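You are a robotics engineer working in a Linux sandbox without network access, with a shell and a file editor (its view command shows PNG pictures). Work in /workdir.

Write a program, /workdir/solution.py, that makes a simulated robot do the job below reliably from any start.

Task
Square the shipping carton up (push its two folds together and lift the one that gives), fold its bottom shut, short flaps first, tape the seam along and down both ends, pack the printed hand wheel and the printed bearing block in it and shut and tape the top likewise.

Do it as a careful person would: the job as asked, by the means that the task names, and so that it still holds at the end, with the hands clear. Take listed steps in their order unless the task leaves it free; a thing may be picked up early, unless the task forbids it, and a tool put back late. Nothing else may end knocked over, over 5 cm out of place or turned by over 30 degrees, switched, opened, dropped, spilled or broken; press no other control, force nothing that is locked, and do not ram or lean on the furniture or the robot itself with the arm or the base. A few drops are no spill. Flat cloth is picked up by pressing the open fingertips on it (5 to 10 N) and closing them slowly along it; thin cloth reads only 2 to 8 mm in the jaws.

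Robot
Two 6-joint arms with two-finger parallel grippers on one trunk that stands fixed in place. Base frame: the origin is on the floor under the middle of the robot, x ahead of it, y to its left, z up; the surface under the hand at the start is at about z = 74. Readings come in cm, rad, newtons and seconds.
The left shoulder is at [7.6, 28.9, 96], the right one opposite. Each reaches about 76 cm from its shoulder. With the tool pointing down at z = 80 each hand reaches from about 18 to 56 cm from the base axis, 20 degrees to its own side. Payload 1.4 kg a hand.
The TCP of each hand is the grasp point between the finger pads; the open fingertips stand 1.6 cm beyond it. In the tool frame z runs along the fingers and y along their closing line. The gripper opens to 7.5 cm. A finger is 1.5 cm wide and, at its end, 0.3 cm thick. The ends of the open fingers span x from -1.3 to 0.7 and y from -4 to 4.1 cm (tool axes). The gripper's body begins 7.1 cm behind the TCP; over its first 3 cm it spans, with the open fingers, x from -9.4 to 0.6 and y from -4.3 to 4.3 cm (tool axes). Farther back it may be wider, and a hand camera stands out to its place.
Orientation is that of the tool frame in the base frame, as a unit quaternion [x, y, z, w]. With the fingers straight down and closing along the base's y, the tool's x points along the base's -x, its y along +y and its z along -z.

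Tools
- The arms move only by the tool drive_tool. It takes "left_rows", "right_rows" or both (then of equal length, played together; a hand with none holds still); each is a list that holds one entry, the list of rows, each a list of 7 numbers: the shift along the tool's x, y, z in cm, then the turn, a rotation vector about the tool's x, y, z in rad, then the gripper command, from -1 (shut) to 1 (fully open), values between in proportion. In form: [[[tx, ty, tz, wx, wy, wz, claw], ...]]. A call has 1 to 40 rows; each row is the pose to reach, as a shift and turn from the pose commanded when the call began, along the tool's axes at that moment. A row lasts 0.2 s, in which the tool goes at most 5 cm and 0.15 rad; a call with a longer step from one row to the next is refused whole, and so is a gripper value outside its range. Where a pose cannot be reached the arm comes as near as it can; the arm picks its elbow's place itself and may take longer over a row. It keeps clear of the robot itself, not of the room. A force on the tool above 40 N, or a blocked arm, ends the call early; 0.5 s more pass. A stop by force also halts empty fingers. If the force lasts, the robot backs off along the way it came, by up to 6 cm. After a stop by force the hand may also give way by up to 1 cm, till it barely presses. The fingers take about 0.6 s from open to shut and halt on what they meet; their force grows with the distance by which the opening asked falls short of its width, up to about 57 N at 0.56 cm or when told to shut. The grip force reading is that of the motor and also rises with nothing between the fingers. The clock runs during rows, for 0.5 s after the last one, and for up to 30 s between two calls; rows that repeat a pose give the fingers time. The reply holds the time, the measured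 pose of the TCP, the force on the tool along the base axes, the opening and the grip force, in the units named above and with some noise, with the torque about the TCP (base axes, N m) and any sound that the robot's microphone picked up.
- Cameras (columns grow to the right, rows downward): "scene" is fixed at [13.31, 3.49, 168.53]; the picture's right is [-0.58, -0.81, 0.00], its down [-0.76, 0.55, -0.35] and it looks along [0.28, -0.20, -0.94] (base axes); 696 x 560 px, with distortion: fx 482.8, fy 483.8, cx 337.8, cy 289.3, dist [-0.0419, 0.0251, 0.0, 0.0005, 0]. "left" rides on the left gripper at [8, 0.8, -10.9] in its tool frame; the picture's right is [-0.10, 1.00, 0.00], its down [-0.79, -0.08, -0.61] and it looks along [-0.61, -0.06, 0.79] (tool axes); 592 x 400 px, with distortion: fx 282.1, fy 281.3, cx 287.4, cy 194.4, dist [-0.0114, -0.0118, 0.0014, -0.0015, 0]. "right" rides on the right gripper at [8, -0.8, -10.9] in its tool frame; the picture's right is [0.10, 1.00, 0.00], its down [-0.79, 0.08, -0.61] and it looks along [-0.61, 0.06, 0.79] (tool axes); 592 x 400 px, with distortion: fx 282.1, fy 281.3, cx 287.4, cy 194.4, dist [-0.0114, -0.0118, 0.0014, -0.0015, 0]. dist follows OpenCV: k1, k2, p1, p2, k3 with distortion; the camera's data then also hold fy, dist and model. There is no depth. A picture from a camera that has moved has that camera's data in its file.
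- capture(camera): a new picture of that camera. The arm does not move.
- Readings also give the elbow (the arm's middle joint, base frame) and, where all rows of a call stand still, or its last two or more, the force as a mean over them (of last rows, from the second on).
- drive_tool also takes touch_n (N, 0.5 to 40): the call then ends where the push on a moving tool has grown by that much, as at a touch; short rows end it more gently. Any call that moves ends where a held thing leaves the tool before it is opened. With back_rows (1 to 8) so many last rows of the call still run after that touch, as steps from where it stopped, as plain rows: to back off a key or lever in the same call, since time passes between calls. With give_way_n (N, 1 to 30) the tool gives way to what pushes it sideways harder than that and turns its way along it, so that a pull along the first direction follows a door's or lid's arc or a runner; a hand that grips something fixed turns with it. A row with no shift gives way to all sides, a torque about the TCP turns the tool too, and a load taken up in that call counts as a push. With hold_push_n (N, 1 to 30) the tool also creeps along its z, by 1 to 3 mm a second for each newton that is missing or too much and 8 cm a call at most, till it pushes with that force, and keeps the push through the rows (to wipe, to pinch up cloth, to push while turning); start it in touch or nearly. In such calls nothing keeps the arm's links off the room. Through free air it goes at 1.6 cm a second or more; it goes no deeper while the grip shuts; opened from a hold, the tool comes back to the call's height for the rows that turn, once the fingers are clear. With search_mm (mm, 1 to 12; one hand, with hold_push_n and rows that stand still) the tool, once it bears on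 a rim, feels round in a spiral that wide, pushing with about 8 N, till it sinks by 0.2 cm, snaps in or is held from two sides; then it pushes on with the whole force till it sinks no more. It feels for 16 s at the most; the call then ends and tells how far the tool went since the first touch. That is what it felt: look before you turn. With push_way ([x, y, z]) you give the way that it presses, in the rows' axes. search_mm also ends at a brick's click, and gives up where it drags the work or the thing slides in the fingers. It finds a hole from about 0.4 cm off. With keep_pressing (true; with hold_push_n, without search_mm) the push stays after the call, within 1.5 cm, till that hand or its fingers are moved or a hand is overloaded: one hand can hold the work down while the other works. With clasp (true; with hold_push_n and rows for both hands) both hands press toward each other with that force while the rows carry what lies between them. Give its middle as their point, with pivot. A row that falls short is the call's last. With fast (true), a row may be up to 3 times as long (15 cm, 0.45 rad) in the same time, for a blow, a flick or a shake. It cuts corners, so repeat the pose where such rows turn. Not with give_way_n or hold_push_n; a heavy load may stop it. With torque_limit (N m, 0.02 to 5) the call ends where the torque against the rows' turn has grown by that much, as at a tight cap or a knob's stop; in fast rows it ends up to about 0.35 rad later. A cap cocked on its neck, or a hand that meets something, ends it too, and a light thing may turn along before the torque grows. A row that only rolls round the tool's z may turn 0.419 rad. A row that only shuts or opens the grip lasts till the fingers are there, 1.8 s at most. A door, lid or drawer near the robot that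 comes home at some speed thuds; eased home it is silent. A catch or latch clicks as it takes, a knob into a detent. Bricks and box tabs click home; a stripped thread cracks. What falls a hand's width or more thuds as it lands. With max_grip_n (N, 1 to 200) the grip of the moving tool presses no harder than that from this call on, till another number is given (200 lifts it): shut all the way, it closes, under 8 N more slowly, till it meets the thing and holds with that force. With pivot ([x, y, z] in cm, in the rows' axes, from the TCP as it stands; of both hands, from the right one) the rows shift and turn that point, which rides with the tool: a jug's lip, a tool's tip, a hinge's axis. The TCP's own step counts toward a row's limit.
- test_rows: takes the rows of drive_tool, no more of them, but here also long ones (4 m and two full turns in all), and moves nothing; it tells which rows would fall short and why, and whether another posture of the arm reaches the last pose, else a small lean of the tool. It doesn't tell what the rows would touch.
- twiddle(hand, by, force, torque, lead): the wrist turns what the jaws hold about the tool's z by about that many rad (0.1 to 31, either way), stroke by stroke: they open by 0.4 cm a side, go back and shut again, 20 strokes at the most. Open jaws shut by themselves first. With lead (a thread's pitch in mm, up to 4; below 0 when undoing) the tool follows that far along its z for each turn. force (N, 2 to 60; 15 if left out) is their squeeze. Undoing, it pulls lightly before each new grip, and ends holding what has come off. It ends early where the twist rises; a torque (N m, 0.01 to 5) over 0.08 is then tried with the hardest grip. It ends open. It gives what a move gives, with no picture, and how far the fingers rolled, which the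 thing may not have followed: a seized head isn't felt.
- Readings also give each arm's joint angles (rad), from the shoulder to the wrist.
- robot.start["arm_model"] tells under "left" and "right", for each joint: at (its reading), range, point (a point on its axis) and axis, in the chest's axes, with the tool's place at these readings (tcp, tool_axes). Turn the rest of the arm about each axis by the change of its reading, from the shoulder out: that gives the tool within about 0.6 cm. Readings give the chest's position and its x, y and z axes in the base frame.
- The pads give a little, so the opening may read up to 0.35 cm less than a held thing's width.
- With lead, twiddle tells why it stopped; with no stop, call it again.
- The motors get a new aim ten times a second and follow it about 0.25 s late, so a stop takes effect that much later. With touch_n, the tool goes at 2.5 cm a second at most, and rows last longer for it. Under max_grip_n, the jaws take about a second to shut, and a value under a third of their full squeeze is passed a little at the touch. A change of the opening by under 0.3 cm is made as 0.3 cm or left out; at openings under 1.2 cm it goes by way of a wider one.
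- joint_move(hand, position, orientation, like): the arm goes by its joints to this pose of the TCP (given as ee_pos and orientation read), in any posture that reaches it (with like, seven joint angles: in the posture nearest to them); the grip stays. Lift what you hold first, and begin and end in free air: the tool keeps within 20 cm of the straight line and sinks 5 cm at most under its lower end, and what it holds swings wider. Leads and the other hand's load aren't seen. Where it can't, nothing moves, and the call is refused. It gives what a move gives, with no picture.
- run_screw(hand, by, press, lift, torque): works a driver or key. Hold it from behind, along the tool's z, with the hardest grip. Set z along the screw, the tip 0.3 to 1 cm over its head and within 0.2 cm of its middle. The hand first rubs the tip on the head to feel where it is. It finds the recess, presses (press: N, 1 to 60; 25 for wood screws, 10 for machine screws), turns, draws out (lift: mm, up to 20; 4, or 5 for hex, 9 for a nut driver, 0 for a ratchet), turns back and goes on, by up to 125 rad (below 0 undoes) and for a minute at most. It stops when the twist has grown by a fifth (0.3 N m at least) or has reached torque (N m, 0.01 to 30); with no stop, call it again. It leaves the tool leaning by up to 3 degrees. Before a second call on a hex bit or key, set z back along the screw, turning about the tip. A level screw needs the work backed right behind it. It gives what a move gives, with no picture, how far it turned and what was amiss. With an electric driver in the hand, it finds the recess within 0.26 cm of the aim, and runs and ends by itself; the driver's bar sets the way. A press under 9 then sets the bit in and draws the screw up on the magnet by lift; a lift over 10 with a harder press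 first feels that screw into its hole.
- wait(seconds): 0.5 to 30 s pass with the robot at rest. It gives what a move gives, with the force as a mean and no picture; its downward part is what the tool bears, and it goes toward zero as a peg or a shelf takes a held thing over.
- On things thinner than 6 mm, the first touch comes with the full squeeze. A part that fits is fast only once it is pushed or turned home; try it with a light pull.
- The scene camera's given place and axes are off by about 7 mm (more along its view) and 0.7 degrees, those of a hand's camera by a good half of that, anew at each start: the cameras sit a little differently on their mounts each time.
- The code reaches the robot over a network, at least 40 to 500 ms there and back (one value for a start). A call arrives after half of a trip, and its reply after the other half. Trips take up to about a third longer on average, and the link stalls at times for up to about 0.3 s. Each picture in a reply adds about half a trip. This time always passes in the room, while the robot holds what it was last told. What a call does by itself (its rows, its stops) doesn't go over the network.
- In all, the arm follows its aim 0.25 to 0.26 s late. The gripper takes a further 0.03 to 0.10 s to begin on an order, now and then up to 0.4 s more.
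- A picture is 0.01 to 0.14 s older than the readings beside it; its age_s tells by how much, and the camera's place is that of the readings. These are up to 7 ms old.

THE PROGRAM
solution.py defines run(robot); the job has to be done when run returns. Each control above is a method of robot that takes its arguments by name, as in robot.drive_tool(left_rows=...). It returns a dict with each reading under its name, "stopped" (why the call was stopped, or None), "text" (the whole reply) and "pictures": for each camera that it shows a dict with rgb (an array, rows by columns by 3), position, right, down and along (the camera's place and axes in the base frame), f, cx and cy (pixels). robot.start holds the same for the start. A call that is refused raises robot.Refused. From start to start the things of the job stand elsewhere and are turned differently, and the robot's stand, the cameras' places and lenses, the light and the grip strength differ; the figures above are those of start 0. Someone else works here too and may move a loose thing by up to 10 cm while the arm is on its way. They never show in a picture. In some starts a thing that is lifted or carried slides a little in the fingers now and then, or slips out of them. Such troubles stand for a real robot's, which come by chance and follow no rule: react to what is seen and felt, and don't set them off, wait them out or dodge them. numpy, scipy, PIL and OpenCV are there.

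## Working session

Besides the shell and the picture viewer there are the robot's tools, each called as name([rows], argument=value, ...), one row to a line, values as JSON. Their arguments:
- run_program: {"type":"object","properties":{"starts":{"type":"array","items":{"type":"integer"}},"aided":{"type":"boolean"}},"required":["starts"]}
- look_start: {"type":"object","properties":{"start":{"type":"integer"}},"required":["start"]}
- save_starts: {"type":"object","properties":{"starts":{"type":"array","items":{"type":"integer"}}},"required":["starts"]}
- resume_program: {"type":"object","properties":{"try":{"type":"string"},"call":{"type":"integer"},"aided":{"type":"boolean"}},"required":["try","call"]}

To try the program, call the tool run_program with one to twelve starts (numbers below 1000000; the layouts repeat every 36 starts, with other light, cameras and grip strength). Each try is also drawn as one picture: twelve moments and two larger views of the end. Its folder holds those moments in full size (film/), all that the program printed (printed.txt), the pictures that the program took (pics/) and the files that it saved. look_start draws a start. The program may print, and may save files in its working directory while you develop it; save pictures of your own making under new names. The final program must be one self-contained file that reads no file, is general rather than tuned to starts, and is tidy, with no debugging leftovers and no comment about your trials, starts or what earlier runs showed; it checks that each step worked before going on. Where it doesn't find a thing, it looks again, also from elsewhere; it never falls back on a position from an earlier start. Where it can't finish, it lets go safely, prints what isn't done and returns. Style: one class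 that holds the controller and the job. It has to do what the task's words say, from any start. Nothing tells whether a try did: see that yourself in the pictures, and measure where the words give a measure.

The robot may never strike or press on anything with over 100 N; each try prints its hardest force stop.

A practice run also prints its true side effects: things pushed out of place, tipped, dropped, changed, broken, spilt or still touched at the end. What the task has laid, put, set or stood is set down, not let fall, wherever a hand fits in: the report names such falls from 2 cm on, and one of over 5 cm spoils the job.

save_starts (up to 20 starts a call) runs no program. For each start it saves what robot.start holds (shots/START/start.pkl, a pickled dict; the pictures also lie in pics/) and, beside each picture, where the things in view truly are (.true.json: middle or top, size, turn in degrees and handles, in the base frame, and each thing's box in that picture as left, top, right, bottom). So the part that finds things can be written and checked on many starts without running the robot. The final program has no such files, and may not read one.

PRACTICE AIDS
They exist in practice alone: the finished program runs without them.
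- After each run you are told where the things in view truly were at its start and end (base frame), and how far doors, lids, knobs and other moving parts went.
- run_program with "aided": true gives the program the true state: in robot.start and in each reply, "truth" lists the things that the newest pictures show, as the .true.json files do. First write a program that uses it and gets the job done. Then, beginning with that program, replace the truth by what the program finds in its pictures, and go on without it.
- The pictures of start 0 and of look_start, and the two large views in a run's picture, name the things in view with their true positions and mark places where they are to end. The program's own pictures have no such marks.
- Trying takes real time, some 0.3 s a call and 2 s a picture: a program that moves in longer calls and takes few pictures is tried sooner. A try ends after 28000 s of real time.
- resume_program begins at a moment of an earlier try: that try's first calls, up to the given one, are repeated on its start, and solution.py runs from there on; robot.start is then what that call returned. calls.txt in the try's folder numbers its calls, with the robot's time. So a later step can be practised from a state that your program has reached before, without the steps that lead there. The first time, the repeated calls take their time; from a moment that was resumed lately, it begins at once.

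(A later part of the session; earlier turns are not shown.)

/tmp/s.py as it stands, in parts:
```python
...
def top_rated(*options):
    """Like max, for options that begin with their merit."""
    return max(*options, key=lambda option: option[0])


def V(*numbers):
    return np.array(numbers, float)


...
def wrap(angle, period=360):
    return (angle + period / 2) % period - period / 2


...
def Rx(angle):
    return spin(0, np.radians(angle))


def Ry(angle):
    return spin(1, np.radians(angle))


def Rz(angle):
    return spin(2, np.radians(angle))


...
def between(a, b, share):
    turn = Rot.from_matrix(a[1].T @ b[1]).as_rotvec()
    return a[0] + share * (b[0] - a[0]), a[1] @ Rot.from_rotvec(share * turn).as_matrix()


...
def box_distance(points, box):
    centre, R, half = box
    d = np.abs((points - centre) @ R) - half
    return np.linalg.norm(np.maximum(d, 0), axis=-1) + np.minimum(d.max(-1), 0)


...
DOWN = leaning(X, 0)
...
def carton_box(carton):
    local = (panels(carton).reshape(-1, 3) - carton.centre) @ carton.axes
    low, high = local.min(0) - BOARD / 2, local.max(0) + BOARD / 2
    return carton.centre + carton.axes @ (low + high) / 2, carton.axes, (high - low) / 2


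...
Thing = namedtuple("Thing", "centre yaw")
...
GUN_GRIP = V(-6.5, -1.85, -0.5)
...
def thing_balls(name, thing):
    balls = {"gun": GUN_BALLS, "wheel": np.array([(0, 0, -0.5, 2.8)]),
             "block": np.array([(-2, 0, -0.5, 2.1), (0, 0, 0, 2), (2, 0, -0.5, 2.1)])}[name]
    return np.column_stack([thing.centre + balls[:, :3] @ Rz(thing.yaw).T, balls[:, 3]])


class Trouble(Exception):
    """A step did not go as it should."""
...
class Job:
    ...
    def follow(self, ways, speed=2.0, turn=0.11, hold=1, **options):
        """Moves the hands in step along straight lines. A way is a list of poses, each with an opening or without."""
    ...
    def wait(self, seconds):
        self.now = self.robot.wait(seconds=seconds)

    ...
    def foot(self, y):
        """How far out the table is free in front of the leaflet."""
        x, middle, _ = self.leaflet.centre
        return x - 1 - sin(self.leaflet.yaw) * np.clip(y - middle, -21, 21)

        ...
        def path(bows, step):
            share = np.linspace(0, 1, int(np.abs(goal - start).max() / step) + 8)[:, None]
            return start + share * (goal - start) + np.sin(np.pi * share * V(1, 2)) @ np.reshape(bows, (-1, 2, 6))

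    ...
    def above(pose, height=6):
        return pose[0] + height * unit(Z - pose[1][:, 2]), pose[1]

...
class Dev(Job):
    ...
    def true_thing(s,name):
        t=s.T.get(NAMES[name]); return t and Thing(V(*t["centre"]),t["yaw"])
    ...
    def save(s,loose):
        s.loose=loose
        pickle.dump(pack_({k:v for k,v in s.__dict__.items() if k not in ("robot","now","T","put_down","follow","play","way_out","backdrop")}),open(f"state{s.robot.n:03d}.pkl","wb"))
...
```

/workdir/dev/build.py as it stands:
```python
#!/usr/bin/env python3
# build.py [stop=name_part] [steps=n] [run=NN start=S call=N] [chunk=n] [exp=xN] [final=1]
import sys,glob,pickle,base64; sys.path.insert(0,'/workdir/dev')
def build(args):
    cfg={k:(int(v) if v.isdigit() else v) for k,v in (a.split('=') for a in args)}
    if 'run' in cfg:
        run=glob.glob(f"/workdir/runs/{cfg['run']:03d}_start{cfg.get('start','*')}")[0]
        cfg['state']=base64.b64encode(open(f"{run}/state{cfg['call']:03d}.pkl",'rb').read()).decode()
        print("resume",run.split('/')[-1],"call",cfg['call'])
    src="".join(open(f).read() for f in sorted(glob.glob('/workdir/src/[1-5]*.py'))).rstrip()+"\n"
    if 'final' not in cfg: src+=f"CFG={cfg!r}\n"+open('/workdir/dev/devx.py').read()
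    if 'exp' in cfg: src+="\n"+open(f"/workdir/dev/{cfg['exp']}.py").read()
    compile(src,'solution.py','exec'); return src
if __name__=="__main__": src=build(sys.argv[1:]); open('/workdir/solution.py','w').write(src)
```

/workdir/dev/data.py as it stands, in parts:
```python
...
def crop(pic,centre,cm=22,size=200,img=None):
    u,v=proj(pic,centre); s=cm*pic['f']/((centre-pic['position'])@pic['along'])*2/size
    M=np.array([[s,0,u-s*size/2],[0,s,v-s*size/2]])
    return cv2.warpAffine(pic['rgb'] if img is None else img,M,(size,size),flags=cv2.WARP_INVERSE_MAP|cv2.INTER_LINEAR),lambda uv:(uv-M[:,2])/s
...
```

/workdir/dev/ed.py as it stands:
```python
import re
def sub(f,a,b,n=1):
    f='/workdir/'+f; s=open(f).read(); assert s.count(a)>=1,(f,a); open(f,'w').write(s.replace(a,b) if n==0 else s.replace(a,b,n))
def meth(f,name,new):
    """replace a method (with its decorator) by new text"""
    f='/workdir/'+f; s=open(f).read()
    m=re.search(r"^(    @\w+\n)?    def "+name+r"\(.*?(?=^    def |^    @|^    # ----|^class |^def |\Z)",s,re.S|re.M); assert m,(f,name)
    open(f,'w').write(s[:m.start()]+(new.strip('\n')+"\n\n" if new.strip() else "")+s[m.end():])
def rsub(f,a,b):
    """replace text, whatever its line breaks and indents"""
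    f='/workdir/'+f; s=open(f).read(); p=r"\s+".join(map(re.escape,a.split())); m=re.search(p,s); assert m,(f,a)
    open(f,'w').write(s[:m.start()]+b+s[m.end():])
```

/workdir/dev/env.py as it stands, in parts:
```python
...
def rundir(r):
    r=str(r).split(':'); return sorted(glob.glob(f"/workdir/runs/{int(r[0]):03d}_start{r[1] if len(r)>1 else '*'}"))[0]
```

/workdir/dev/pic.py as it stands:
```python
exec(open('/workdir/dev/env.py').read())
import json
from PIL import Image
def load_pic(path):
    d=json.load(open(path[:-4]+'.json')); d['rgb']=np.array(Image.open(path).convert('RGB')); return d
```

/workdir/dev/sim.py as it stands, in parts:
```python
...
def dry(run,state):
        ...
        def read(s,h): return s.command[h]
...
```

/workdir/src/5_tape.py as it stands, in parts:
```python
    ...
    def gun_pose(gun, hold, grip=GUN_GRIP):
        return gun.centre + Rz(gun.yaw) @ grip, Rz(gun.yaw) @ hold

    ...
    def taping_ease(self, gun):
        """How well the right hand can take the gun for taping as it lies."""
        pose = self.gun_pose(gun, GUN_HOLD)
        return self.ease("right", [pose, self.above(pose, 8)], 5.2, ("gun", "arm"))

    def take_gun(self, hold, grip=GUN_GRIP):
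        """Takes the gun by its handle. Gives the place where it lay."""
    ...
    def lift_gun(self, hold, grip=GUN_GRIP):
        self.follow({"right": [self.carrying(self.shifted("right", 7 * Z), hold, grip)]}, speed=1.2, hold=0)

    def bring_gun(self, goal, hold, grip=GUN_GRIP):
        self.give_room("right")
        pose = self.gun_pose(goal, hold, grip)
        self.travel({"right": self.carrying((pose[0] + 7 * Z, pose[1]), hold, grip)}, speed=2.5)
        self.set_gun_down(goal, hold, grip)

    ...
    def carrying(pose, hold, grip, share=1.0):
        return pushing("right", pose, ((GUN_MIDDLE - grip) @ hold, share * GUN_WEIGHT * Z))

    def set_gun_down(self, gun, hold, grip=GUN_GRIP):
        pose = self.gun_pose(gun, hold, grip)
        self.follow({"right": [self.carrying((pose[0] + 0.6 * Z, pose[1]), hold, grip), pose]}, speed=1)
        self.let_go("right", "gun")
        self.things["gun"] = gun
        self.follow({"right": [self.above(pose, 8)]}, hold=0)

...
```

```bash
cd /workdir; python3 - <<'E'
import sys; sys.path.insert(0,'dev')
from ed import *
meth('src/5_tape.py','swivel_gun','''
    def swivel_gun(self, goal):
        """Takes the gun by its handle and lays it at the goal, or where it can be taken anew to get there."""
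        gun, options = self.things["gun"], []
        for (flip, pitch), roll, back, place in product(
                chain(product([0], (0, 12, 24, 36)), product([180], (0, 12, -12, -24))), (0, -10, -20), (0, 2.5),
                [goal] + self.gun_places()[::4]):
            hold, grip = Rx(roll) @ Ry(-pitch) @ DOWN @ Rz(flip), GUN_GRIP - back * X
            poses = [self.gun_pose(thing, hold, grip) for thing in (gun, place)]
            ease = self.ease("right", poses + [self.above(pose, 8) for pose in poses], 5.2, ("gun", "arm"))
            detour = flip / 600 + (place is not goal) * (0.7 + abs(place.yaw - goal.yaw) / 300)
            options.append((min(ease, 5 * ease) - abs(pitch) / 200 - back / 10 + roll / 50 - detour, hold, grip, place))
        _, hold, grip, goal = top_rated(options)
        gun = self.take_gun(hold, grip)
        first, last = (self.gun_pose(place, hold, grip) for place in (gun, goal))
        if abs(first[0][1] - last[0][1]) > 12 or not -25 < wrap(gun.yaw) < 90:
            self.lift_gun(hold, grip)
            return self.bring_gun(goal, hold, grip)
        self.follow({"right": [self.carrying((p + 2 * Z, R), hold, grip) for p, R in
                               (first, between(first, last, 0.5), last)]}, speed=1.2, turn=0.09, hold=0)
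        self.set_gun_down(goal, hold, grip)

    def gun_places(self):
        """Free places near the gun's home, with its nose swung ever farther to the left."""
        handle = self.gun_pose(self.gun_home, DOWN)[0]
        handle[0] = min(handle[0], max(self.edge + 11, 33))
        return [Thing(handle - Rz(yaw) @ GUN_GRIP, yaw) for yaw in range(20, 85, 5)]
''')
meth('src/5_tape.py','gun_rest','''
    def gun_rest(self):
        """Where to lay the gun so that the hand gets the grip that taping needs: at home, or swung round near it."""
        if self.taping_ease(self.gun_home) >= 0.9:
            return self.gun_home
        return max(self.gun_places(), key=lambda place: self.taping_ease(place) - place.yaw / 1000)
''')
E
cat > dev/e75.py <<'E'
exec(open('/workdir/dev/sim.py').read())
import re,os
class Got(Exception): pass
def choice(j,goal):
    r={}
    def take(hold,grip): r['h']=(hold,grip); return j.things["gun"]
    def down(g,hold,grip=None): r['g']=g; raise Got
    j.take_gun=take; j.lift_gun=lambda *a:None; j.bring_gun=down; j.set_gun_down=down; j.follow=lambda *a,**k:None
    try: j.swivel_gun(goal)
    except Got: pass
    hold,grip=r['h']; ps=[j.gun_pose(t,hold,grip) for t in (j.things["gun"],r['g'])]
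    return j.ease("right",ps+[j.above(p,8) for p in ps],5.2,("gun","arm")),hold,grip,r['g']
def state(run):
    log=open(rundir(run)+'/log.txt').read(); n=int(re.search(r"STEP \d+ tape the bottom call (\d+)",log)[1]); return dry(run,n)
if __name__=="__main__":
  if sys.argv[1]=="normal":
    out={}
    for d in sorted(glob.glob('runs/12[12]_start*')):
        run=d[5:8]+':'+d.split('start')[1]; j=state(run); rest=j.gun_rest(); row=[]
        if rest is j.gun_home: continue
        for a,b in ((j.gun_home,rest),(rest,j.gun_home)):
            j.things["gun"]=a; e,h,g,p=choice(j,b); row.append(f"{e:.2f} {h[:,2].round(2)*10} {h[0,0]:+.0f} {g[0]} {p is b}")
        print(run,round(j.gun_home.yaw),rest.yaw,*row)
  else:
    for run in ("124:337","122:325"):
        j=state(run); rest=j.gun_rest(); print(run,j.edge,j.leaflet.centre,j.gun_home.centre,rest)
        for x,y in product((j.edge+14,j.edge+23,j.edge+32),(-34,-48)):
            s=""
            for yaw in range(-180,180,20):
                gun=Thing(V(x,y,76.9),yaw); b=thing_balls("gun",gun)
                if (box_distance(b[:,:3],carton_box(j.carton))-b[:,3]).min()<0 or (j.foot(b[:,1])+2-b[:,0]-b[:,3]).min()<0: s+=" "; continue
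                for n in range(4):
                    j.things["gun"]=gun
                    if j.taping_ease(gun)>=0.5: s+=str(n); break
                    e,h,g,gun=choice(j,rest)
                    if e<0: s+="x"; break
                else: s+="L"
            print(f"{x:.0f} {y} |{s}|")
E
python3 dev/e75.py normal > /tmp/n_new.txt; python3 dev/e75.py fall > /tmp/f_new.txt; mv src /tmp/src_new; cp -r /tmp/src_123 src; python3 dev/e75.py normal > /tmp/n_old.txt;  python3 dev/e75.py fall > /tmp/f_old.txt; rm -r src; mv /tmp/src_new src; wc -l /tmp/n_new.txt; diff /tmp/n_old.txt /tmp/n_new.txt; cat /tmp/f_old.txt | cut -c1-150; cat /tmp/f_new.txt | cut -c1-150
```

```text
1 /tmp/n_new.txt
124:337 19.5 [ 63.4 -23.4  74. ] [ 40.3 -46.5  76.9] Thing(centre=array([ 38.1, -45.9,  76.9]), yaw=25)
34 -34 |00x110011x10000000|
34 -48 |000000111100000000|
42 -34 |xxx 110111100  0xx|
42 -48 |xx000011111000xxxx|
52 -34 |  x11 11    001   |
52 -48 |  x10011    01xx  |
122:325 24.0 [ 58.  -14.9  74. ] [ 46.7 -56.4  76.9] Thing(centre=array([ 40.5, -55.1,  76.9]), yaw=20)
38 -34 |00xx110111100 0000|
38 -48 |000000111100000xxx|
47 -34 |   1  11     0    |
47 -48 |   00011     1x   |
56 -34 |                  |
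56 -48 |                  |
124:337 19.5 [ 63.4 -23.4  74. ] [ 40.3 -46.5  76.9] Thing(centre=array([ 38.1, -45.9,  76.9]), yaw=25)
34 -34 |001110011x10000000|
34 -48 |000000111100000000|
42 -34 |111 110111100  011|
42 -48 |110000111110001111|
52 -34 |  111 11    001   |
52 -48 |  110011    0111  |
122:325 24.0 [ 58.  -14.9  74. ] [ 46.7 -56.4  76.9] Thing(centre=array([ 40.5, -55.1,  76.9]), yaw=20)
38 -34 |0011110111100 0000|
38 -48 |000000111100000111|
47 -34 |   1  11     0    |
47 -48 |   00011     11   |
56 -34 |                  |
56 -48 |                  |Traceback (most recent call last):
  File "/workdir/dev/e75.py", line 19, in <module>
    run=d[5:8]+':'+d.split('start')[1]; j=state(run); rest=j.gun_rest(); row=[]
                                          ~~~~~^^^^^
  File "/workdir/dev/e75.py", line 14, in state
    log=open(rundir(run)+'/log.txt').read(); n=int(re.search(r"STEP \d+ tape the bottom call (\d+)",log)[1]); return dry(run,n)
                                                   ~~~~~~~~~~~~~~~~~~~~~~~~~~~~~~~~~~~~~~~~~~~~~~~~~~~~~^^^
TypeError: 'NoneType' object is not subscriptable
Traceback (most recent call last):
  File "/workdir/dev/e75.py", line 19, in <module>
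    run=d[5:8]+':'+d.split('start')[1]; j=state(run); rest=j.gun_rest(); row=[]
                                          ~~~~~^^^^^
  File "/workdir/dev/e75.py", line 14, in state
    log=open(rundir(run)+'/log.txt').read(); n=int(re.search(r"STEP \d+ tape the bottom call (\d+)",log)[1]); return dry(run,n)
                                                   ~~~~~~~~~~~~~~~~~~~~~~~~~~~~~~~~~~~~~~~~~~~~~~~~~~~~~^^^
TypeError: 'NoneType' object is not subscriptable
```

```bash
cd /workdir; sed -i "s|        run=d\[5:8\]+':'|        if 'tape the bottom call' not in open(d+'/log.txt').read(): continue\n        run=d[5:8]+':'|; s|runs/12\[12\]_start\*|runs/1[12][1-4]_start*|; s|if 'tape the bottom call' not in|if not os.path.exists(d+'/log.txt') or 'tape the bottom call' not in|" dev/e75.py; time python3 dev/e75.py normal > /tmp/n_new.txt; mv src /tmp/src_new; cp -r /tmp/src_123 src; python3 dev/e75.py normal > /tmp/n_old.txt; rm -r src; mv /tmp/src_new src; wc -l /tmp/n_new.txt /tmp/n_old.txt; diff /tmp/n_old.txt /tmp/n_new.txt; awk '{print $4}' /tmp/n_new.txt | sort | uniq -c
```

```text
  56 /tmp/n_new.txt
  56 /tmp/n_old.txt
 112 total
     56 1.00
real	0m12.427s
user	0m12.423s
sys	0m0.063s
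```

```bash
cd /workdir; cat > dev/x76.py <<'E'
class Drop(Dev):
    def play(s,rows,**o):
        names=[t.name for t in traceback.extract_stack()[-4:]]
        if names[-3:-1]==["tape","travel"] and list(rows)==["right"] and "left" in s.way_out and s.tries["drop%d"%s.taped]==0:
            s.tries["drop%d"%s.taped]=1
            k=int(np.random.default_rng(int(abs(s.eye[0])*1000)+s.taped).integers(5,14))
            r=rows["right"]; super().play({"right":r[:k]+[(p,6) for p,_ in r[k:k+3]]})
            s.wait(1); s.grip(0,"right"); raise Trouble(f"staged drop at row {k}")
        super().play(rows,**o)
    def find(s,name):
        super().find(name)
        if name=="gun": t=s.things[name]; u=s.true_thing(name); print("gun found",t.centre,round(t.yaw),"true",u and u.centre,u and u.yaw)
E
python3 dev/build.py exp=x76 cls=Drop
```

```text
(no output)
```

run_program(starts=[337,345,346,347,348,349], aided=true)

```text
start 337: the program ran to its end; ended at 584 s after 242 calls; force stops 0; side effects: none; picture: runs/128_start337/film.png
truly, at the start (base frame, cm): shipping carton middle [34.1, -9.4, 74.2], turned -55.0 degrees; printed hand wheel middle [26.6, 12.6, 75.5], turned 97.0 degrees; shipping carton inside top [30.7, -11.8, 81.8], turned -55.0 degrees; printed bearing block middle [54.5, 8.3, 75.7], turned -49.0 degrees; shipping carton left bottom flap middle [25.7, -11.7, 74.8], turned to 0.0 degrees (shut 90.0, open 0.0); shipping carton front bottom flap middle [27.1, -14.4, 74.2], turned to 0.0 degrees (shut 90.0, open 0.0); shipping carton left wall middle [32.4, -6.9, 74.8], turned to 2.0 degrees (shut 90.0, open 0.0); shipping carton back bottom flap middle [35.7, -26.6, 75.1], turned to 0.0 degrees (shut 90.0, open 0.0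); shipping carton left top flap middle [39.1, -2.2, 74.8], turned to 0.0 degrees (shut 90.0, open 0.0); shipping carton back wall middle [42.8, -21.7, 75.1], turned to 178.0 degrees (shut 90.0, open 0.0); shipping carton front top flap middle [41.2, -4.4, 74.2], turned to 0.0 degrees (shut 90.0, open 0.0); shipping carton back top flap middle [49.8, -16.7, 75.1], turned to 0.0 degrees (shut 90.0, open 0.0); red tape gun middle [40.8, -47.2, 76.9], turned 18.0 degrees
truly, at the end (base frame, cm): shipping carton middle [38.8, -14.7, 86.4], turned -26.0 degrees; printed hand wheel middle [26.6, 12.6, 75.5], turned 97.0 degrees; shipping carton inside top [42.2, -7.8, 90.6], turned -26.0 degrees; printed bearing block middle [57.6, 16.2, 75.7], turned -14.0 degrees; shipping carton front bottom flap middle [40.1, -11.9, 93.5], turned to 53.4 degrees (shut 90.0, open 0.0); shipping carton left bottom flap middle [36.2, -5.0, 90.6], turned to 93.9 degrees (shut 90.0, open 0.0); shipping carton left wall middle [32.9, -3.2, 86.4], turned to 87.4 degrees (shut 90.0, open 0.0); shipping carton front top flap middle [38.8, -14.6, 77.8], turned to 1.3 degrees (shut 90.0, open 0.0); shipping carton right bottom flap middle [48.7, -10.8, 90.6], turned to 93.8 degrees (shut 90.0, open 0.0); shipping carton back bottom flap middle [44.8, -3.9, 93.5], turned to 53.4 degrees (shut 90.0, open 0.0); shipping carton left top flap middle [32.8, -3.1, 78.2], turned to -1.3 degrees (shut 90.0, open 0.0); shipping carton back wall middle [46.1, -1.2, 86.4], turned to 92.6 degrees (shut 90.0, open 0.0); shipping carton right top flap middle [52.0, -12.6, 78.2], turned to 0.0 degrees (shut 90.0, open 0.0); shipping carton back top flap middle [46.1, -1.2, 77.8], turned to 0.6 degrees (shut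 90.0, open 0.0); red tape gun middle [55.0, -43.2, 78.6], turned 71.0 degrees
truly, parts that move: shipping carton left bottom flap turns from 90 (shut) to 0 (open) degrees: 0 at the start, 0 to 158.5 on the way, 93.9 at the end; shipping carton front bottom flap turns from 90 (shut) to 0 (open) degrees: 0 at the start, -0.9 to 90.6 on the way, 53.4 at the end; shipping carton left wall turns from 90 (shut) to 0 (open) degrees: 2 at the start, 2 to 135 on the way, 87.4 at the end; shipping carton back bottom flap turns from 90 (shut) to 0 (open) degrees: 0 at the start, -7.1 to 90.6 on the way, 53.4 at the end; shipping carton left top flap turns from 90 (shut) to 0 (open) degrees: 0 at the start, -1.7 to 0.3 on the way, -1.3 at the end; shipping carton back wall turns from 90 (shut) to 0 (open) degrees: 178 at the start, 45 to 178 on the way, 92.6 at the end; shipping carton front top flap turns from 90 (shut) to 0 (open) degrees: 0 at the start, -0.5 to 7.5 on the way, 1.3 at the end; shipping carton back top flap turns from 90 (shut) to 0 (open) degrees: 0 at the start, 0 to 3.3 on the way, 0.6 at the end
T11 tape the bottom @176: staged drop at row 12 tape>travel
T11 tape the bottom @201: the gun is not to be seen find_missing>find
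T11 tape the bottom @221: the gun is not to be seen find_missing>find
T11 tape the bottom @241: the gun is not to be seen find_missing>find
Not done: could not tape the bottom nor do what comes after it. Last trouble: the gun is not to be seen

start 345: the program ran to its end; ended at 1265 s after 511 calls; force stops 0; side effects: none; picture: runs/128_start345/film.png
truly, at the start (base frame, cm): shipping carton middle [50.4, -4.7, 74.2], turned -108.0 degrees; printed hand wheel middle [32.1, 0.6, 75.5], turned -149.0 degrees; shipping carton inside top [46.4, -3.4, 81.8], turned -108.0 degrees; printed bearing block middle [55.4, 13.3, 75.7], turned -18.0 degrees; shipping carton back bottom flap middle [37.6, -16.3, 75.1], turned to 0.0 degrees (shut 90.0, open 0.0); shipping carton back wall middle [45.8, -19.0, 75.1], turned to 178.0 degrees (shut 90.0, open 0.0); shipping carton front bottom flap middle [42.2, -2.1, 74.2], turned to 0.0 degrees (shut 90.0, open 0.0); shipping carton back top flap middle [54.0, -21.6, 75.1], turned to 0.0 degrees (shut 90.0, open 0.0); shipping carton left bottom flap middle [43.5, 0.7, 74.8], turned to 0.0 degrees (shut 90.0, open 0.0); shipping carton left wall middle [51.4, -1.8, 74.8], turned to 2.0 degrees (shut 90.0, open 0.0); red tape gun middle [47.3, -41.4, 76.9], turned 26.0 degrees; shipping carton front top flap middle [58.7, -7.4, 74.2], turned to 0.0 degrees (shut 90.0, open 0.0); shipping carton left top flap middle [59.2, -4.4, 74.8], turned to 0.0 degrees (shut 90.0, open 0.0)
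truly, at the end (base frame, cm): shipping carton middle [46.2, 6.4, 79.0], turned -15.0 degrees; printed hand wheel middle [39.9, -2.8, 76.2], turned -77.0 degrees; shipping carton inside top [44.3, -1.0, 74.8], turned -15.0 degrees; red tape gun middle [47.5, -41.1, 76.9], turned 26.0 degrees; stepper driver middle [41.5, -59.0, 75.1], turned 82.0 degrees; stepper driver middle [48.9, -59.0, 75.1], turned -5.0 degrees; stepper driver middle [45.2, -64.5, 75.1], turned -98.0 degrees; stepper driver middle [37.7, -64.5, 75.1], turned -90.0 degrees; stepper driver middle [52.7, -64.5, 75.1], turned 100.0 degrees; control unit middle [48.2, -81.0, 78.6], turned -90.0 degrees; shipping carton back wall middle [42.5, -8.5, 79.0], turned to 90.8 degrees (shut 90.0, open 0.0); fan mount middle [34.2, -81.0, 74.7], turned -90.0 degrees; shipping carton back top flap middle [43.5, -4.8, 83.8], turned to 90.5 degrees (shut 90.0, open 0.0); shipping carton back bottom flap middle [43.5, -4.8, 74.2], turned to 90.0 degrees (shut 90.0, open 0.0); shipping carton right top flap middle [51.0, -2.8, 83.1], turned to 94.0 degrees (shut 90.0, open 0.0); shipping carton right wall middle [54.7, -3.7, 79.0], turned to 89.2 degrees (shut 90.0, open 0.0)
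truly, parts that move: shipping carton back bottom flap turns from 90 (shut) to 0 (open) degrees: 0 at the start, -6.3 to 90.6 on the way, 90 at the end; shipping carton back wall turns from 90 (shut) to 0 (open) degrees: 178 at the start, 45 to 178 on the way, 90.8 at the end; shipping carton front bottom flap turns from 90 (shut) to 0 (open) degrees: 0 at the start, -0.5 to 90.6 on the way, 90.1 at the end; shipping carton back top flap turns from 90 (shut) to 0 (open) degrees: 0 at the start, -0.9 to 90.5 on the way, 90.5 at the end; shipping carton left bottom flap turns from 90 (shut) to 0 (open) degrees: 0 at the start, 0 to 158.8 on the way, 89.7 at the end; shipping carton left wall turns from 90 (shut) to 0 (open) degrees: 2 at the start, 2 to 135 on the way, 89.2 at the end; shipping carton front top flap turns from 90 (shut) to 0 (open) degrees: 0 at the start, 0 to 90.6 on the way, 90.6 at the end; shipping carton left top flap turns from 90 (shut) to 0 (open) degrees: 0 at the start, -7.1 to 155.9 on the way, 95.8 at the end
T10 tape the bottom @179: staged drop at row 8 tape>travel
gun found [ 43.9 -33.1  76.9] 15 true [ 43.5 -33.7  76.9] 15.0
T21 tape the top @406: staged drop at row 7 tape>travel
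gun found [ 42.8 -36.9  76.9] 51 true [ 42.4 -37.4  76.9] 49.0
END None calls 511 t 1265 err [ 0.3 -0.1]
Done: the carton is packed and taped.

start 346: the program ran to its end; ended at 1642 s after 545 calls; force stops 0; side effects: none; picture: runs/128_start346/film.png
truly, at the start (base frame, cm): shipping carton middle [53.2, -10.5, 74.2], turned -90.0 degrees; printed hand wheel middle [39.6, 14.7, 75.5], turned -90.0 degrees; shipping carton inside top [49.0, -10.5, 81.8], turned -90.0 degrees; printed bearing block middle [64.1, 8.9, 75.7], turned -167.0 degrees; shipping carton front bottom flap middle [44.6, -10.5, 74.2], turned to 0.0 degrees (shut 90.0, open 0.0); shipping carton left bottom flap middle [45.0, -7.5, 74.8], turned to 0.0 degrees (shut 90.0, open 0.0); shipping carton back bottom flap middle [44.6, -25.5, 75.1], turned to 0.0 degrees (shut 90.0, open 0.0); shipping carton left wall middle [53.2, -7.5, 74.8], turned to 2.0 degrees (shut 90.0, open 0.0); shipping carton back wall middle [53.2, -25.5, 75.1], turned to 178.0 degrees (shut 90.0, open 0.0); shipping carton left top flap middle [61.4, -7.5, 74.8], turned to 0.0 degrees (shut 90.0, open 0.0); shipping carton front top flap middle [61.8, -10.5, 74.2], turned to 0.0 degrees (shut 90.0, open 0.0); shipping carton back top flap middle [61.8, -25.5, 75.1], turned to 0.0 degrees (shut 90.0, open 0.0)
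truly, at the end (base frame, cm): shipping carton middle [51.1, 6.6, 79.0], turned -19.0 degrees; shipping carton inside top [48.6, -0.7, 74.8], turned -19.0 degrees; printed bearing block middle [46.4, 3.3, 76.4], turned -20.0 degrees; red tape gun middle [56.6, -48.9, 76.9], turned 9.0 degrees; stepper driver middle [51.5, -64.0, 75.1], turned 82.0 degrees; stepper driver middle [58.9, -64.0, 75.1], turned -5.0 degrees; stepper driver middle [47.7, -69.5, 75.1], turned -90.0 degrees; stepper driver middle [55.2, -69.5, 75.1], turned -98.0 degrees; stepper driver middle [62.7, -69.5, 75.1], turned 100.0 degrees; fan mount middle [44.2, -86.0, 74.7], turned -90.0 degrees; control unit middle [58.2, -86.0, 78.6], turned -90.0 degrees; shipping carton back wall middle [46.1, -8.0, 79.0], turned to 90.2 degrees (shut 90.0, open 0.0)
truly, parts that move: shipping carton front bottom flap turns from 90 (shut) to 0 (open) degrees: 0 at the start, -0.6 to 90.7 on the way, 90 at the end; shipping carton left bottom flap turns from 90 (shut) to 0 (open) degrees: 0 at the start, 0 to 157.7 on the way, 89.7 at the end; shipping carton back bottom flap turns from 90 (shut) to 0 (open) degrees: 0 at the start, -6.4 to 90.7 on the way, 90 at the end; shipping carton left wall turns from 90 (shut) to 0 (open) degrees: 2 at the start, 2 to 135 on the way, 89.8 at the end; shipping carton back wall turns from 90 (shut) to 0 (open) degrees: 178 at the start, 45 to 178 on the way, 90.2 at the end; shipping carton left top flap turns from 90 (shut) to 0 (open) degrees: 0 at the start, -6.7 to 157.1 on the way, 98.8 at the end; shipping carton front top flap turns from 90 (shut) to 0 (open) degrees: 0 at the start, -0.7 to 90.9 on the way, 90.9 at the end; shipping carton back top flap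 turns from 90 (shut) to 0 (open) degrees: 0 at the start, -1 to 90.8 on the way, 90.7 at the end
T10 tape the bottom @169: staged drop at row 13 tape>travel
gun found [ 59.9 -44.7  76.9] 130 true [ 60.1 -44.7  76.9] 131.0
T16 pack the wheel @323: stopped in row 5 (right hand): the held thing left the tool; the commanded  pack>enter>travel
T23 tape the top @415: stopped in row 7 (right hand): the held thing left the tool; the commanded  tape>lift_gun
gun found [ 49.7 -48.   76.9] 33 true [ 49.8 -48.2  76.9] 33.0
T24 tape the top @435: staged drop at row 12 tape>travel
gun found [ 53.7 -40.3  76.9] 76 true [ 53.8 -40.5  76.9] 74.0
END None calls 545 t 1641 err [-0.1  0.3]
Done: the carton is packed and taped.

start 347: the program ran to its end; ended at 1236 s after 493 calls; force stops 0; side effects: none; picture: runs/128_start347/film.png
truly, at the start (base frame, cm): shipping carton middle [37.5, -5.7, 74.2], turned -97.0 degrees; printed hand wheel middle [52.8, 17.6, 75.5], turned 126.0 degrees; shipping carton inside top [33.3, -5.1, 81.8], turned -97.0 degrees; printed bearing block middle [41.9, 17.5, 75.7], turned -157.0 degrees; shipping carton back bottom flap middle [27.1, -19.5, 75.1], turned to 0.0 degrees (shut 90.0, open 0.0); shipping carton front bottom flap middle [28.9, -4.6, 74.2], turned to 0.0 degrees (shut 90.0, open 0.0); shipping carton back wall middle [35.7, -20.5, 75.1], turned to 178.0 degrees (shut 90.0, open 0.0); shipping carton left bottom flap middle [29.7, -1.7, 74.8], turned to 0.0 degrees (shut 90.0, open 0.0); shipping carton left wall middle [37.9, -2.7, 74.8], turned to 2.0 degrees (shut 90.0, open 0.0); shipping carton back top flap middle [44.2, -21.6, 75.1], turned to 0.0 degrees (shut 90.0, open 0.0); shipping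 carton front top flap middle [46.1, -6.7, 74.2], turned to 0.0 degrees (shut 90.0, open 0.0); shipping carton left top flap middle [46.1, -3.7, 74.8], turned to 0.0 degrees (shut 90.0, open 0.0); red tape gun middle [47.8, -44.7, 76.9], turned -9.0 degrees; carton leaflet middle [73.5, -12.7, 87.3], turned -85.0 degrees
truly, at the end (base frame, cm): shipping carton middle [47.1, 2.7, 79.0], turned -19.0 degrees; printed hand wheel middle [40.1, -5.7, 76.2], turned -123.0 degrees; red tape gun middle [47.7, -44.5, 76.9], turned -10.0 degrees; stepper driver middle [41.5, -59.0, 75.1], turned 82.0 degrees; stepper driver middle [48.9, -59.0, 75.1], turned -5.0 degrees; stepper driver middle [37.7, -64.5, 75.1], turned -90.0 degrees; stepper driver middle [45.2, -64.5, 75.1], turned -98.0 degrees; stepper driver middle [52.7, -64.5, 75.1], turned 100.0 degrees; shipping carton back wall middle [42.2, -11.9, 79.0], turned to 90.5 degrees (shut 90.0, open 0.0); shipping carton back top flap middle [43.5, -8.3, 83.8], turned to 90.5 degrees (shut 90.0, open 0.0); control unit middle [48.2, -81.0, 78.6], turned -90.0 degrees; shipping carton right top flap middle [51.2, -6.9, 83.1], turned to 94.3 degrees (shut 90.0, open 0.0); shipping carton right wall middle [54.8, -8.1, 79.0], turned to 89.5 degrees (shut 90.0, open 0.0); shipping carton left top flap middle [38.2, -2.3, 83.1], turned to 95.5 degrees (shut 90.0, open 0.0); shipping carton front top flap middle [45.9, -0.9, 83.8], turned to 90.6 degrees (shut 90.0, open 0.0); shipping carton left wall middle [34.6, -1.1, 79.0], turned to 89.5 degrees (shut 90.0, open 0.0)
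truly, parts that move: shipping carton back bottom flap turns from 90 (shut) to 0 (open) degrees: 0 at the start, -7.7 to 90.7 on the way, 90.1 at the end; shipping carton front bottom flap turns from 90 (shut) to 0 (open) degrees: 0 at the start, -0.6 to 90.7 on the way, 90.1 at the end; shipping carton back wall turns from 90 (shut) to 0 (open) degrees: 178 at the start, 45 to 178 on the way, 90.5 at the end; shipping carton left bottom flap turns from 90 (shut) to 0 (open) degrees: 0 at the start, -0.1 to 158.8 on the way, 90 at the end; shipping carton left wall turns from 90 (shut) to 0 (open) degrees: 2 at the start, 2 to 135 on the way, 89.5 at the end; shipping carton back top flap turns from 90 (shut) to 0 (open) degrees: 0 at the start, -0.9 to 90.6 on the way, 90.5 at the end; shipping carton front top flap turns from 90 (shut) to 0 (open) degrees: 0 at the start, -0.4 to 90.6 on the way, 90.6 at the end; shipping carton left top flap turns from 90 (shut) to 0 (open) degrees: 0 at the start, -7.9 to 155.7 on the way, 95.5 at the end
T10 tape the bottom @171: staged drop at row 10 tape>travel
gun found [ 45.6 -33.5  76.9] 71 true None None
T20 tape the top @392: staged drop at row 9 tape>travel
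gun found [ 39.3 -36.1  76.9] 50 true [ 39.8 -36.4  76.9] 50.0
END None calls 493 t 1236 err [-0.2  0. ]
Done: the carton is packed and taped.

start 348: the program ran to its end; ended at 1412 s after 518 calls; force stops 0; side effects: none; picture: runs/128_start348/film.png
truly, at the start (base frame, cm): shipping carton middle [53.2, -15.5, 74.2], turned -90.0 degrees; printed hand wheel middle [51.7, 12.2, 75.5], turned -105.0 degrees; shipping carton inside top [49.0, -15.5, 81.8], turned -90.0 degrees; printed bearing block middle [68.2, -0.7, 75.7], turned 129.0 degrees; shipping carton back bottom flap middle [44.6, -30.5, 75.1], turned to 0.0 degrees (shut 90.0, open 0.0); shipping carton front bottom flap middle [44.6, -15.5, 74.2], turned to 0.0 degrees (shut 90.0, open 0.0); shipping carton left bottom flap middle [45.0, -12.5, 74.8], turned to 0.0 degrees (shut 90.0, open 0.0); shipping carton back wall middle [53.2, -30.5, 75.1], turned to 178.0 degrees (shut 90.0, open 0.0); shipping carton left wall middle [53.2, -12.5, 74.8], turned to 2.0 degrees (shut 90.0, open 0.0); shipping carton back top flap middle [61.8, -30.5, 75.1], turned to 0.0 degrees (shut 90.0, open 0.0); shipping carton left top flap middle [61.4, -12.5, 74.8], turned to 0.0 degrees (shut 90.0, open 0.0); shipping carton front top flap middle [61.8, -15.5, 74.2], turned to 0.0 degrees (shut 90.0, open 0.0)
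truly, at the end (base frame, cm): shipping carton middle [51.1, 5.7, 79.0], turned -20.0 degrees; printed hand wheel middle [45.4, -2.7, 76.2], turned 35.0 degrees; shipping carton inside top [48.5, -1.5, 74.8], turned -20.0 degrees; printed bearing block middle [49.0, 2.0, 76.3], turned 164.0 degrees; red tape gun middle [56.6, -54.3, 76.9], turned 10.0 degrees; stepper driver middle [51.5, -69.0, 75.1], turned 82.0 degrees; stepper driver middle [58.9, -69.0, 75.1], turned -5.0 degrees; stepper driver middle [47.7, -74.5, 75.1], turned -90.0 degrees; stepper driver middle [55.2, -74.5, 75.1], turned -98.0 degrees; stepper driver middle [62.7, -74.5, 75.1], turned 100.0 degrees; fan mount middle [44.2, -91.0, 74.7], turned -90.0 degrees; control unit middle [58.2, -91.0, 78.6], turned -90.0 degrees
truly, parts that move: shipping carton back bottom flap turns from 90 (shut) to 0 (open) degrees: 0 at the start, -6.4 to 90.6 on the way, 90 at the end; shipping carton front bottom flap turns from 90 (shut) to 0 (open) degrees: 0 at the start, -0.5 to 90.6 on the way, 90 at the end; shipping carton left bottom flap turns from 90 (shut) to 0 (open) degrees: 0 at the start, -0.1 to 158.2 on the way, 89.9 at the end; shipping carton back wall turns from 90 (shut) to 0 (open) degrees: 178 at the start, 45 to 178 on the way, 91.1 at the end; shipping carton left wall turns from 90 (shut) to 0 (open) degrees: 2 at the start, 2 to 135 on the way, 88.9 at the end; shipping carton back top flap turns from 90 (shut) to 0 (open) degrees: 0 at the start, -0.7 to 90.7 on the way, 90.6 at the end; shipping carton left top flap turns from 90 (shut) to 0 (open) degrees: 0 at the start, -7.4 to 158.7 on the way, 99.7 at the end; shipping carton front top flap turns from 90 (shut) to 0 (open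) degrees: 0 at the start, -0.3 to 90.8 on the way, 90.8 at the end
T10 tape the bottom @170: staged drop at row 7 tape>travel
gun found [ 51.1 -49.4  76.9] 31 true [ 51.3 -49.5  76.9] 32.0
T22 tape the top @404: staged drop at row 5 tape>travel
gun found [ 54.9 -46.1  76.9] 57 true [ 55.2 -46.1  76.9] 56.0
END None calls 518 t 1412 err [-0.1 -0.1]
Done: the carton is packed and taped.

start 349: the program ran to its end; ended at 1439 s after 511 calls; force stops 0; side effects: none; picture: runs/128_start349/film.png
truly, at the start (base frame, cm): shipping carton middle [42.5, -15.6, 74.2], turned -75.0 degrees; printed hand wheel middle [38.2, 5.2, 75.5], turned -135.0 degrees; shipping carton inside top [38.5, -16.7, 81.8], turned -75.0 degrees; printed bearing block middle [62.6, -6.3, 75.7], turned 27.0 degrees; shipping carton back bottom flap middle [38.1, -32.3, 75.1], turned to 0.0 degrees (shut 90.0, open 0.0); shipping carton front bottom flap middle [34.2, -17.8, 74.2], turned to 0.0 degrees (shut 90.0, open 0.0); shipping carton back wall middle [46.4, -30.0, 75.1], turned to 178.0 degrees (shut 90.0, open 0.0); shipping carton left bottom flap middle [33.8, -14.8, 74.8], turned to 0.0 degrees (shut 90.0, open 0.0); shipping carton left wall middle [41.7, -12.7, 74.8], turned to 2.0 degrees (shut 90.0, open 0.0); shipping carton back top flap middle [54.8, -27.8, 75.1], turned to 0.0 degrees (shut 90.0, open 0.0); shipping carton front top flap middle [50.9, -13.3, 74.2], turned to 0.0 degrees (shut 90.0, open 0.0); shipping carton left top flap middle [49.7, -10.5, 74.8], turned to 0.0 degrees (shut 90.0, open 0.0); red tape gun middle [57.0, -54.4, 76.9], turned -2.0 degrees
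truly, at the end (base frame, cm): shipping carton middle [47.8, 8.2, 79.0], turned -15.0 degrees; printed hand wheel middle [41.1, -0.6, 76.2], turned -2.0 degrees; shipping carton inside top [45.9, 0.8, 74.8], turned -15.0 degrees; red tape gun middle [57.0, -54.8, 76.9], turned -3.0 degrees; stepper driver middle [46.5, -69.0, 75.1], turned 82.0 degrees; stepper driver middle [53.9, -69.0, 75.1], turned -5.0 degrees; stepper driver middle [50.2, -74.5, 75.1], turned -98.0 degrees; stepper driver middle [57.7, -74.5, 75.1], turned 100.0 degrees; control unit middle [53.2, -91.0, 78.6], turned -90.0 degrees; fan mount middle [39.2, -91.0, 74.7], turned -90.0 degrees
truly, parts that move: shipping carton back bottom flap turns from 90 (shut) to 0 (open) degrees: 0 at the start, -5.7 to 90.8 on the way, 90 at the end; shipping carton front bottom flap turns from 90 (shut) to 0 (open) degrees: 0 at the start, -0.9 to 90.7 on the way, 90.1 at the end; shipping carton back wall turns from 90 (shut) to 0 (open) degrees: 178 at the start, 45 to 178 on the way, 90.7 at the end; shipping carton left bottom flap turns from 90 (shut) to 0 (open) degrees: 0 at the start, 0 to 158.8 on the way, 90 at the end; shipping carton left wall turns from 90 (shut) to 0 (open) degrees: 2 at the start, 2 to 135 on the way, 89.3 at the end; shipping carton back top flap turns from 90 (shut) to 0 (open) degrees: 0 at the start, -0.7 to 90.7 on the way, 90.7 at the end; shipping carton front top flap turns from 90 (shut) to 0 (open) degrees: 0 at the start, -0.4 to 90.6 on the way, 90.6 at the end; shipping carton left top flap turns from 90 (shut) to 0 (open) degrees: 0 at the start, -6.7 to 155.4 on the way, 95.5 at the end
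T10 tape the bottom @179: staged drop at row 9 tape>travel
gun found [ 48.3 -48.4  76.9] 35 true None None
T14 pack the block @293: the block was moved pack>pick>see_close
T15 pack the block @298: the block was moved pack>pick>see_close
T23 tape the top @409: staged drop at row 7 tape>travel
gun found [ 45.  -52.9  76.9] 55 true [ 45.2 -52.7  76.9] 52.0
END None calls 511 t 1439 err [-0.5 -0.3]
Done: the carton is packed and taped.
```

```bash
cd /workdir; python3 dev/tidy.py; python3 dev/build.py final=1; cp solution.py /tmp/final_129.py; cp -r src /tmp/src_129; cat dev/endv.py; ls runs/128_start337/film; python3 - <<'E'
from PIL import Image
im=Image.open('/workdir/runs/128_start337/film.png'); im.crop((0,600,1280,1000)).save('/tmp/a.png')
E
```

```text
# montage of the last scene picture that the program took in each start of a run, cut to the carton
exec(open('/workdir/dev/pic.py').read())
import sys
ims=[]
for d in sorted(glob.glob(f'/workdir/runs/{int(sys.argv[1]):03d}_start*')):
    p=load_pic(sorted(glob.glob(d+'/pics/*scene.png'))[-1]); v=view_of(p)
    pts=V(*product(np.arange(36,54,1.5),np.arange(-20,8,1.5),[82])); around=V(*product((-7,0,7),(-5,0,5),(0,)))
    c=pts[np.argmax(sample(np.float32(ramp(v.red+v.yellow,.1,.3)*ramp(v.bright,-1.2,-.7)),project(v,pts[:,None]+around)).sum(1))]
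    px=project(v,c); r=19*v.lens[0]/depth(v,c)
    im=cv2.resize(cv2.getRectSubPix(p['rgb'],(int(2*r),int(2*r)),tuple(map(float,px))),(250,250),interpolation=cv2.INTER_CUBIC)
    cv2.putText(im,d.split('start')[1],(3,16),0,.6,(0,255,255),2); ims.append(im)
ims+=[0*ims[0]]*(-len(ims)%4)
Image.fromarray(np.vstack([np.hstack(ims[i:i+4]) for i in range(0,len(ims),4)])).save('/tmp/a.png')
00_0s.png
01_44s.png
02_80s.png
03_117s.png
04_208s.png
05_329s.png
06_467s.png
07_526s.png
08_540s.png
09_555s.png
10_570s.png
11_584s.png
```

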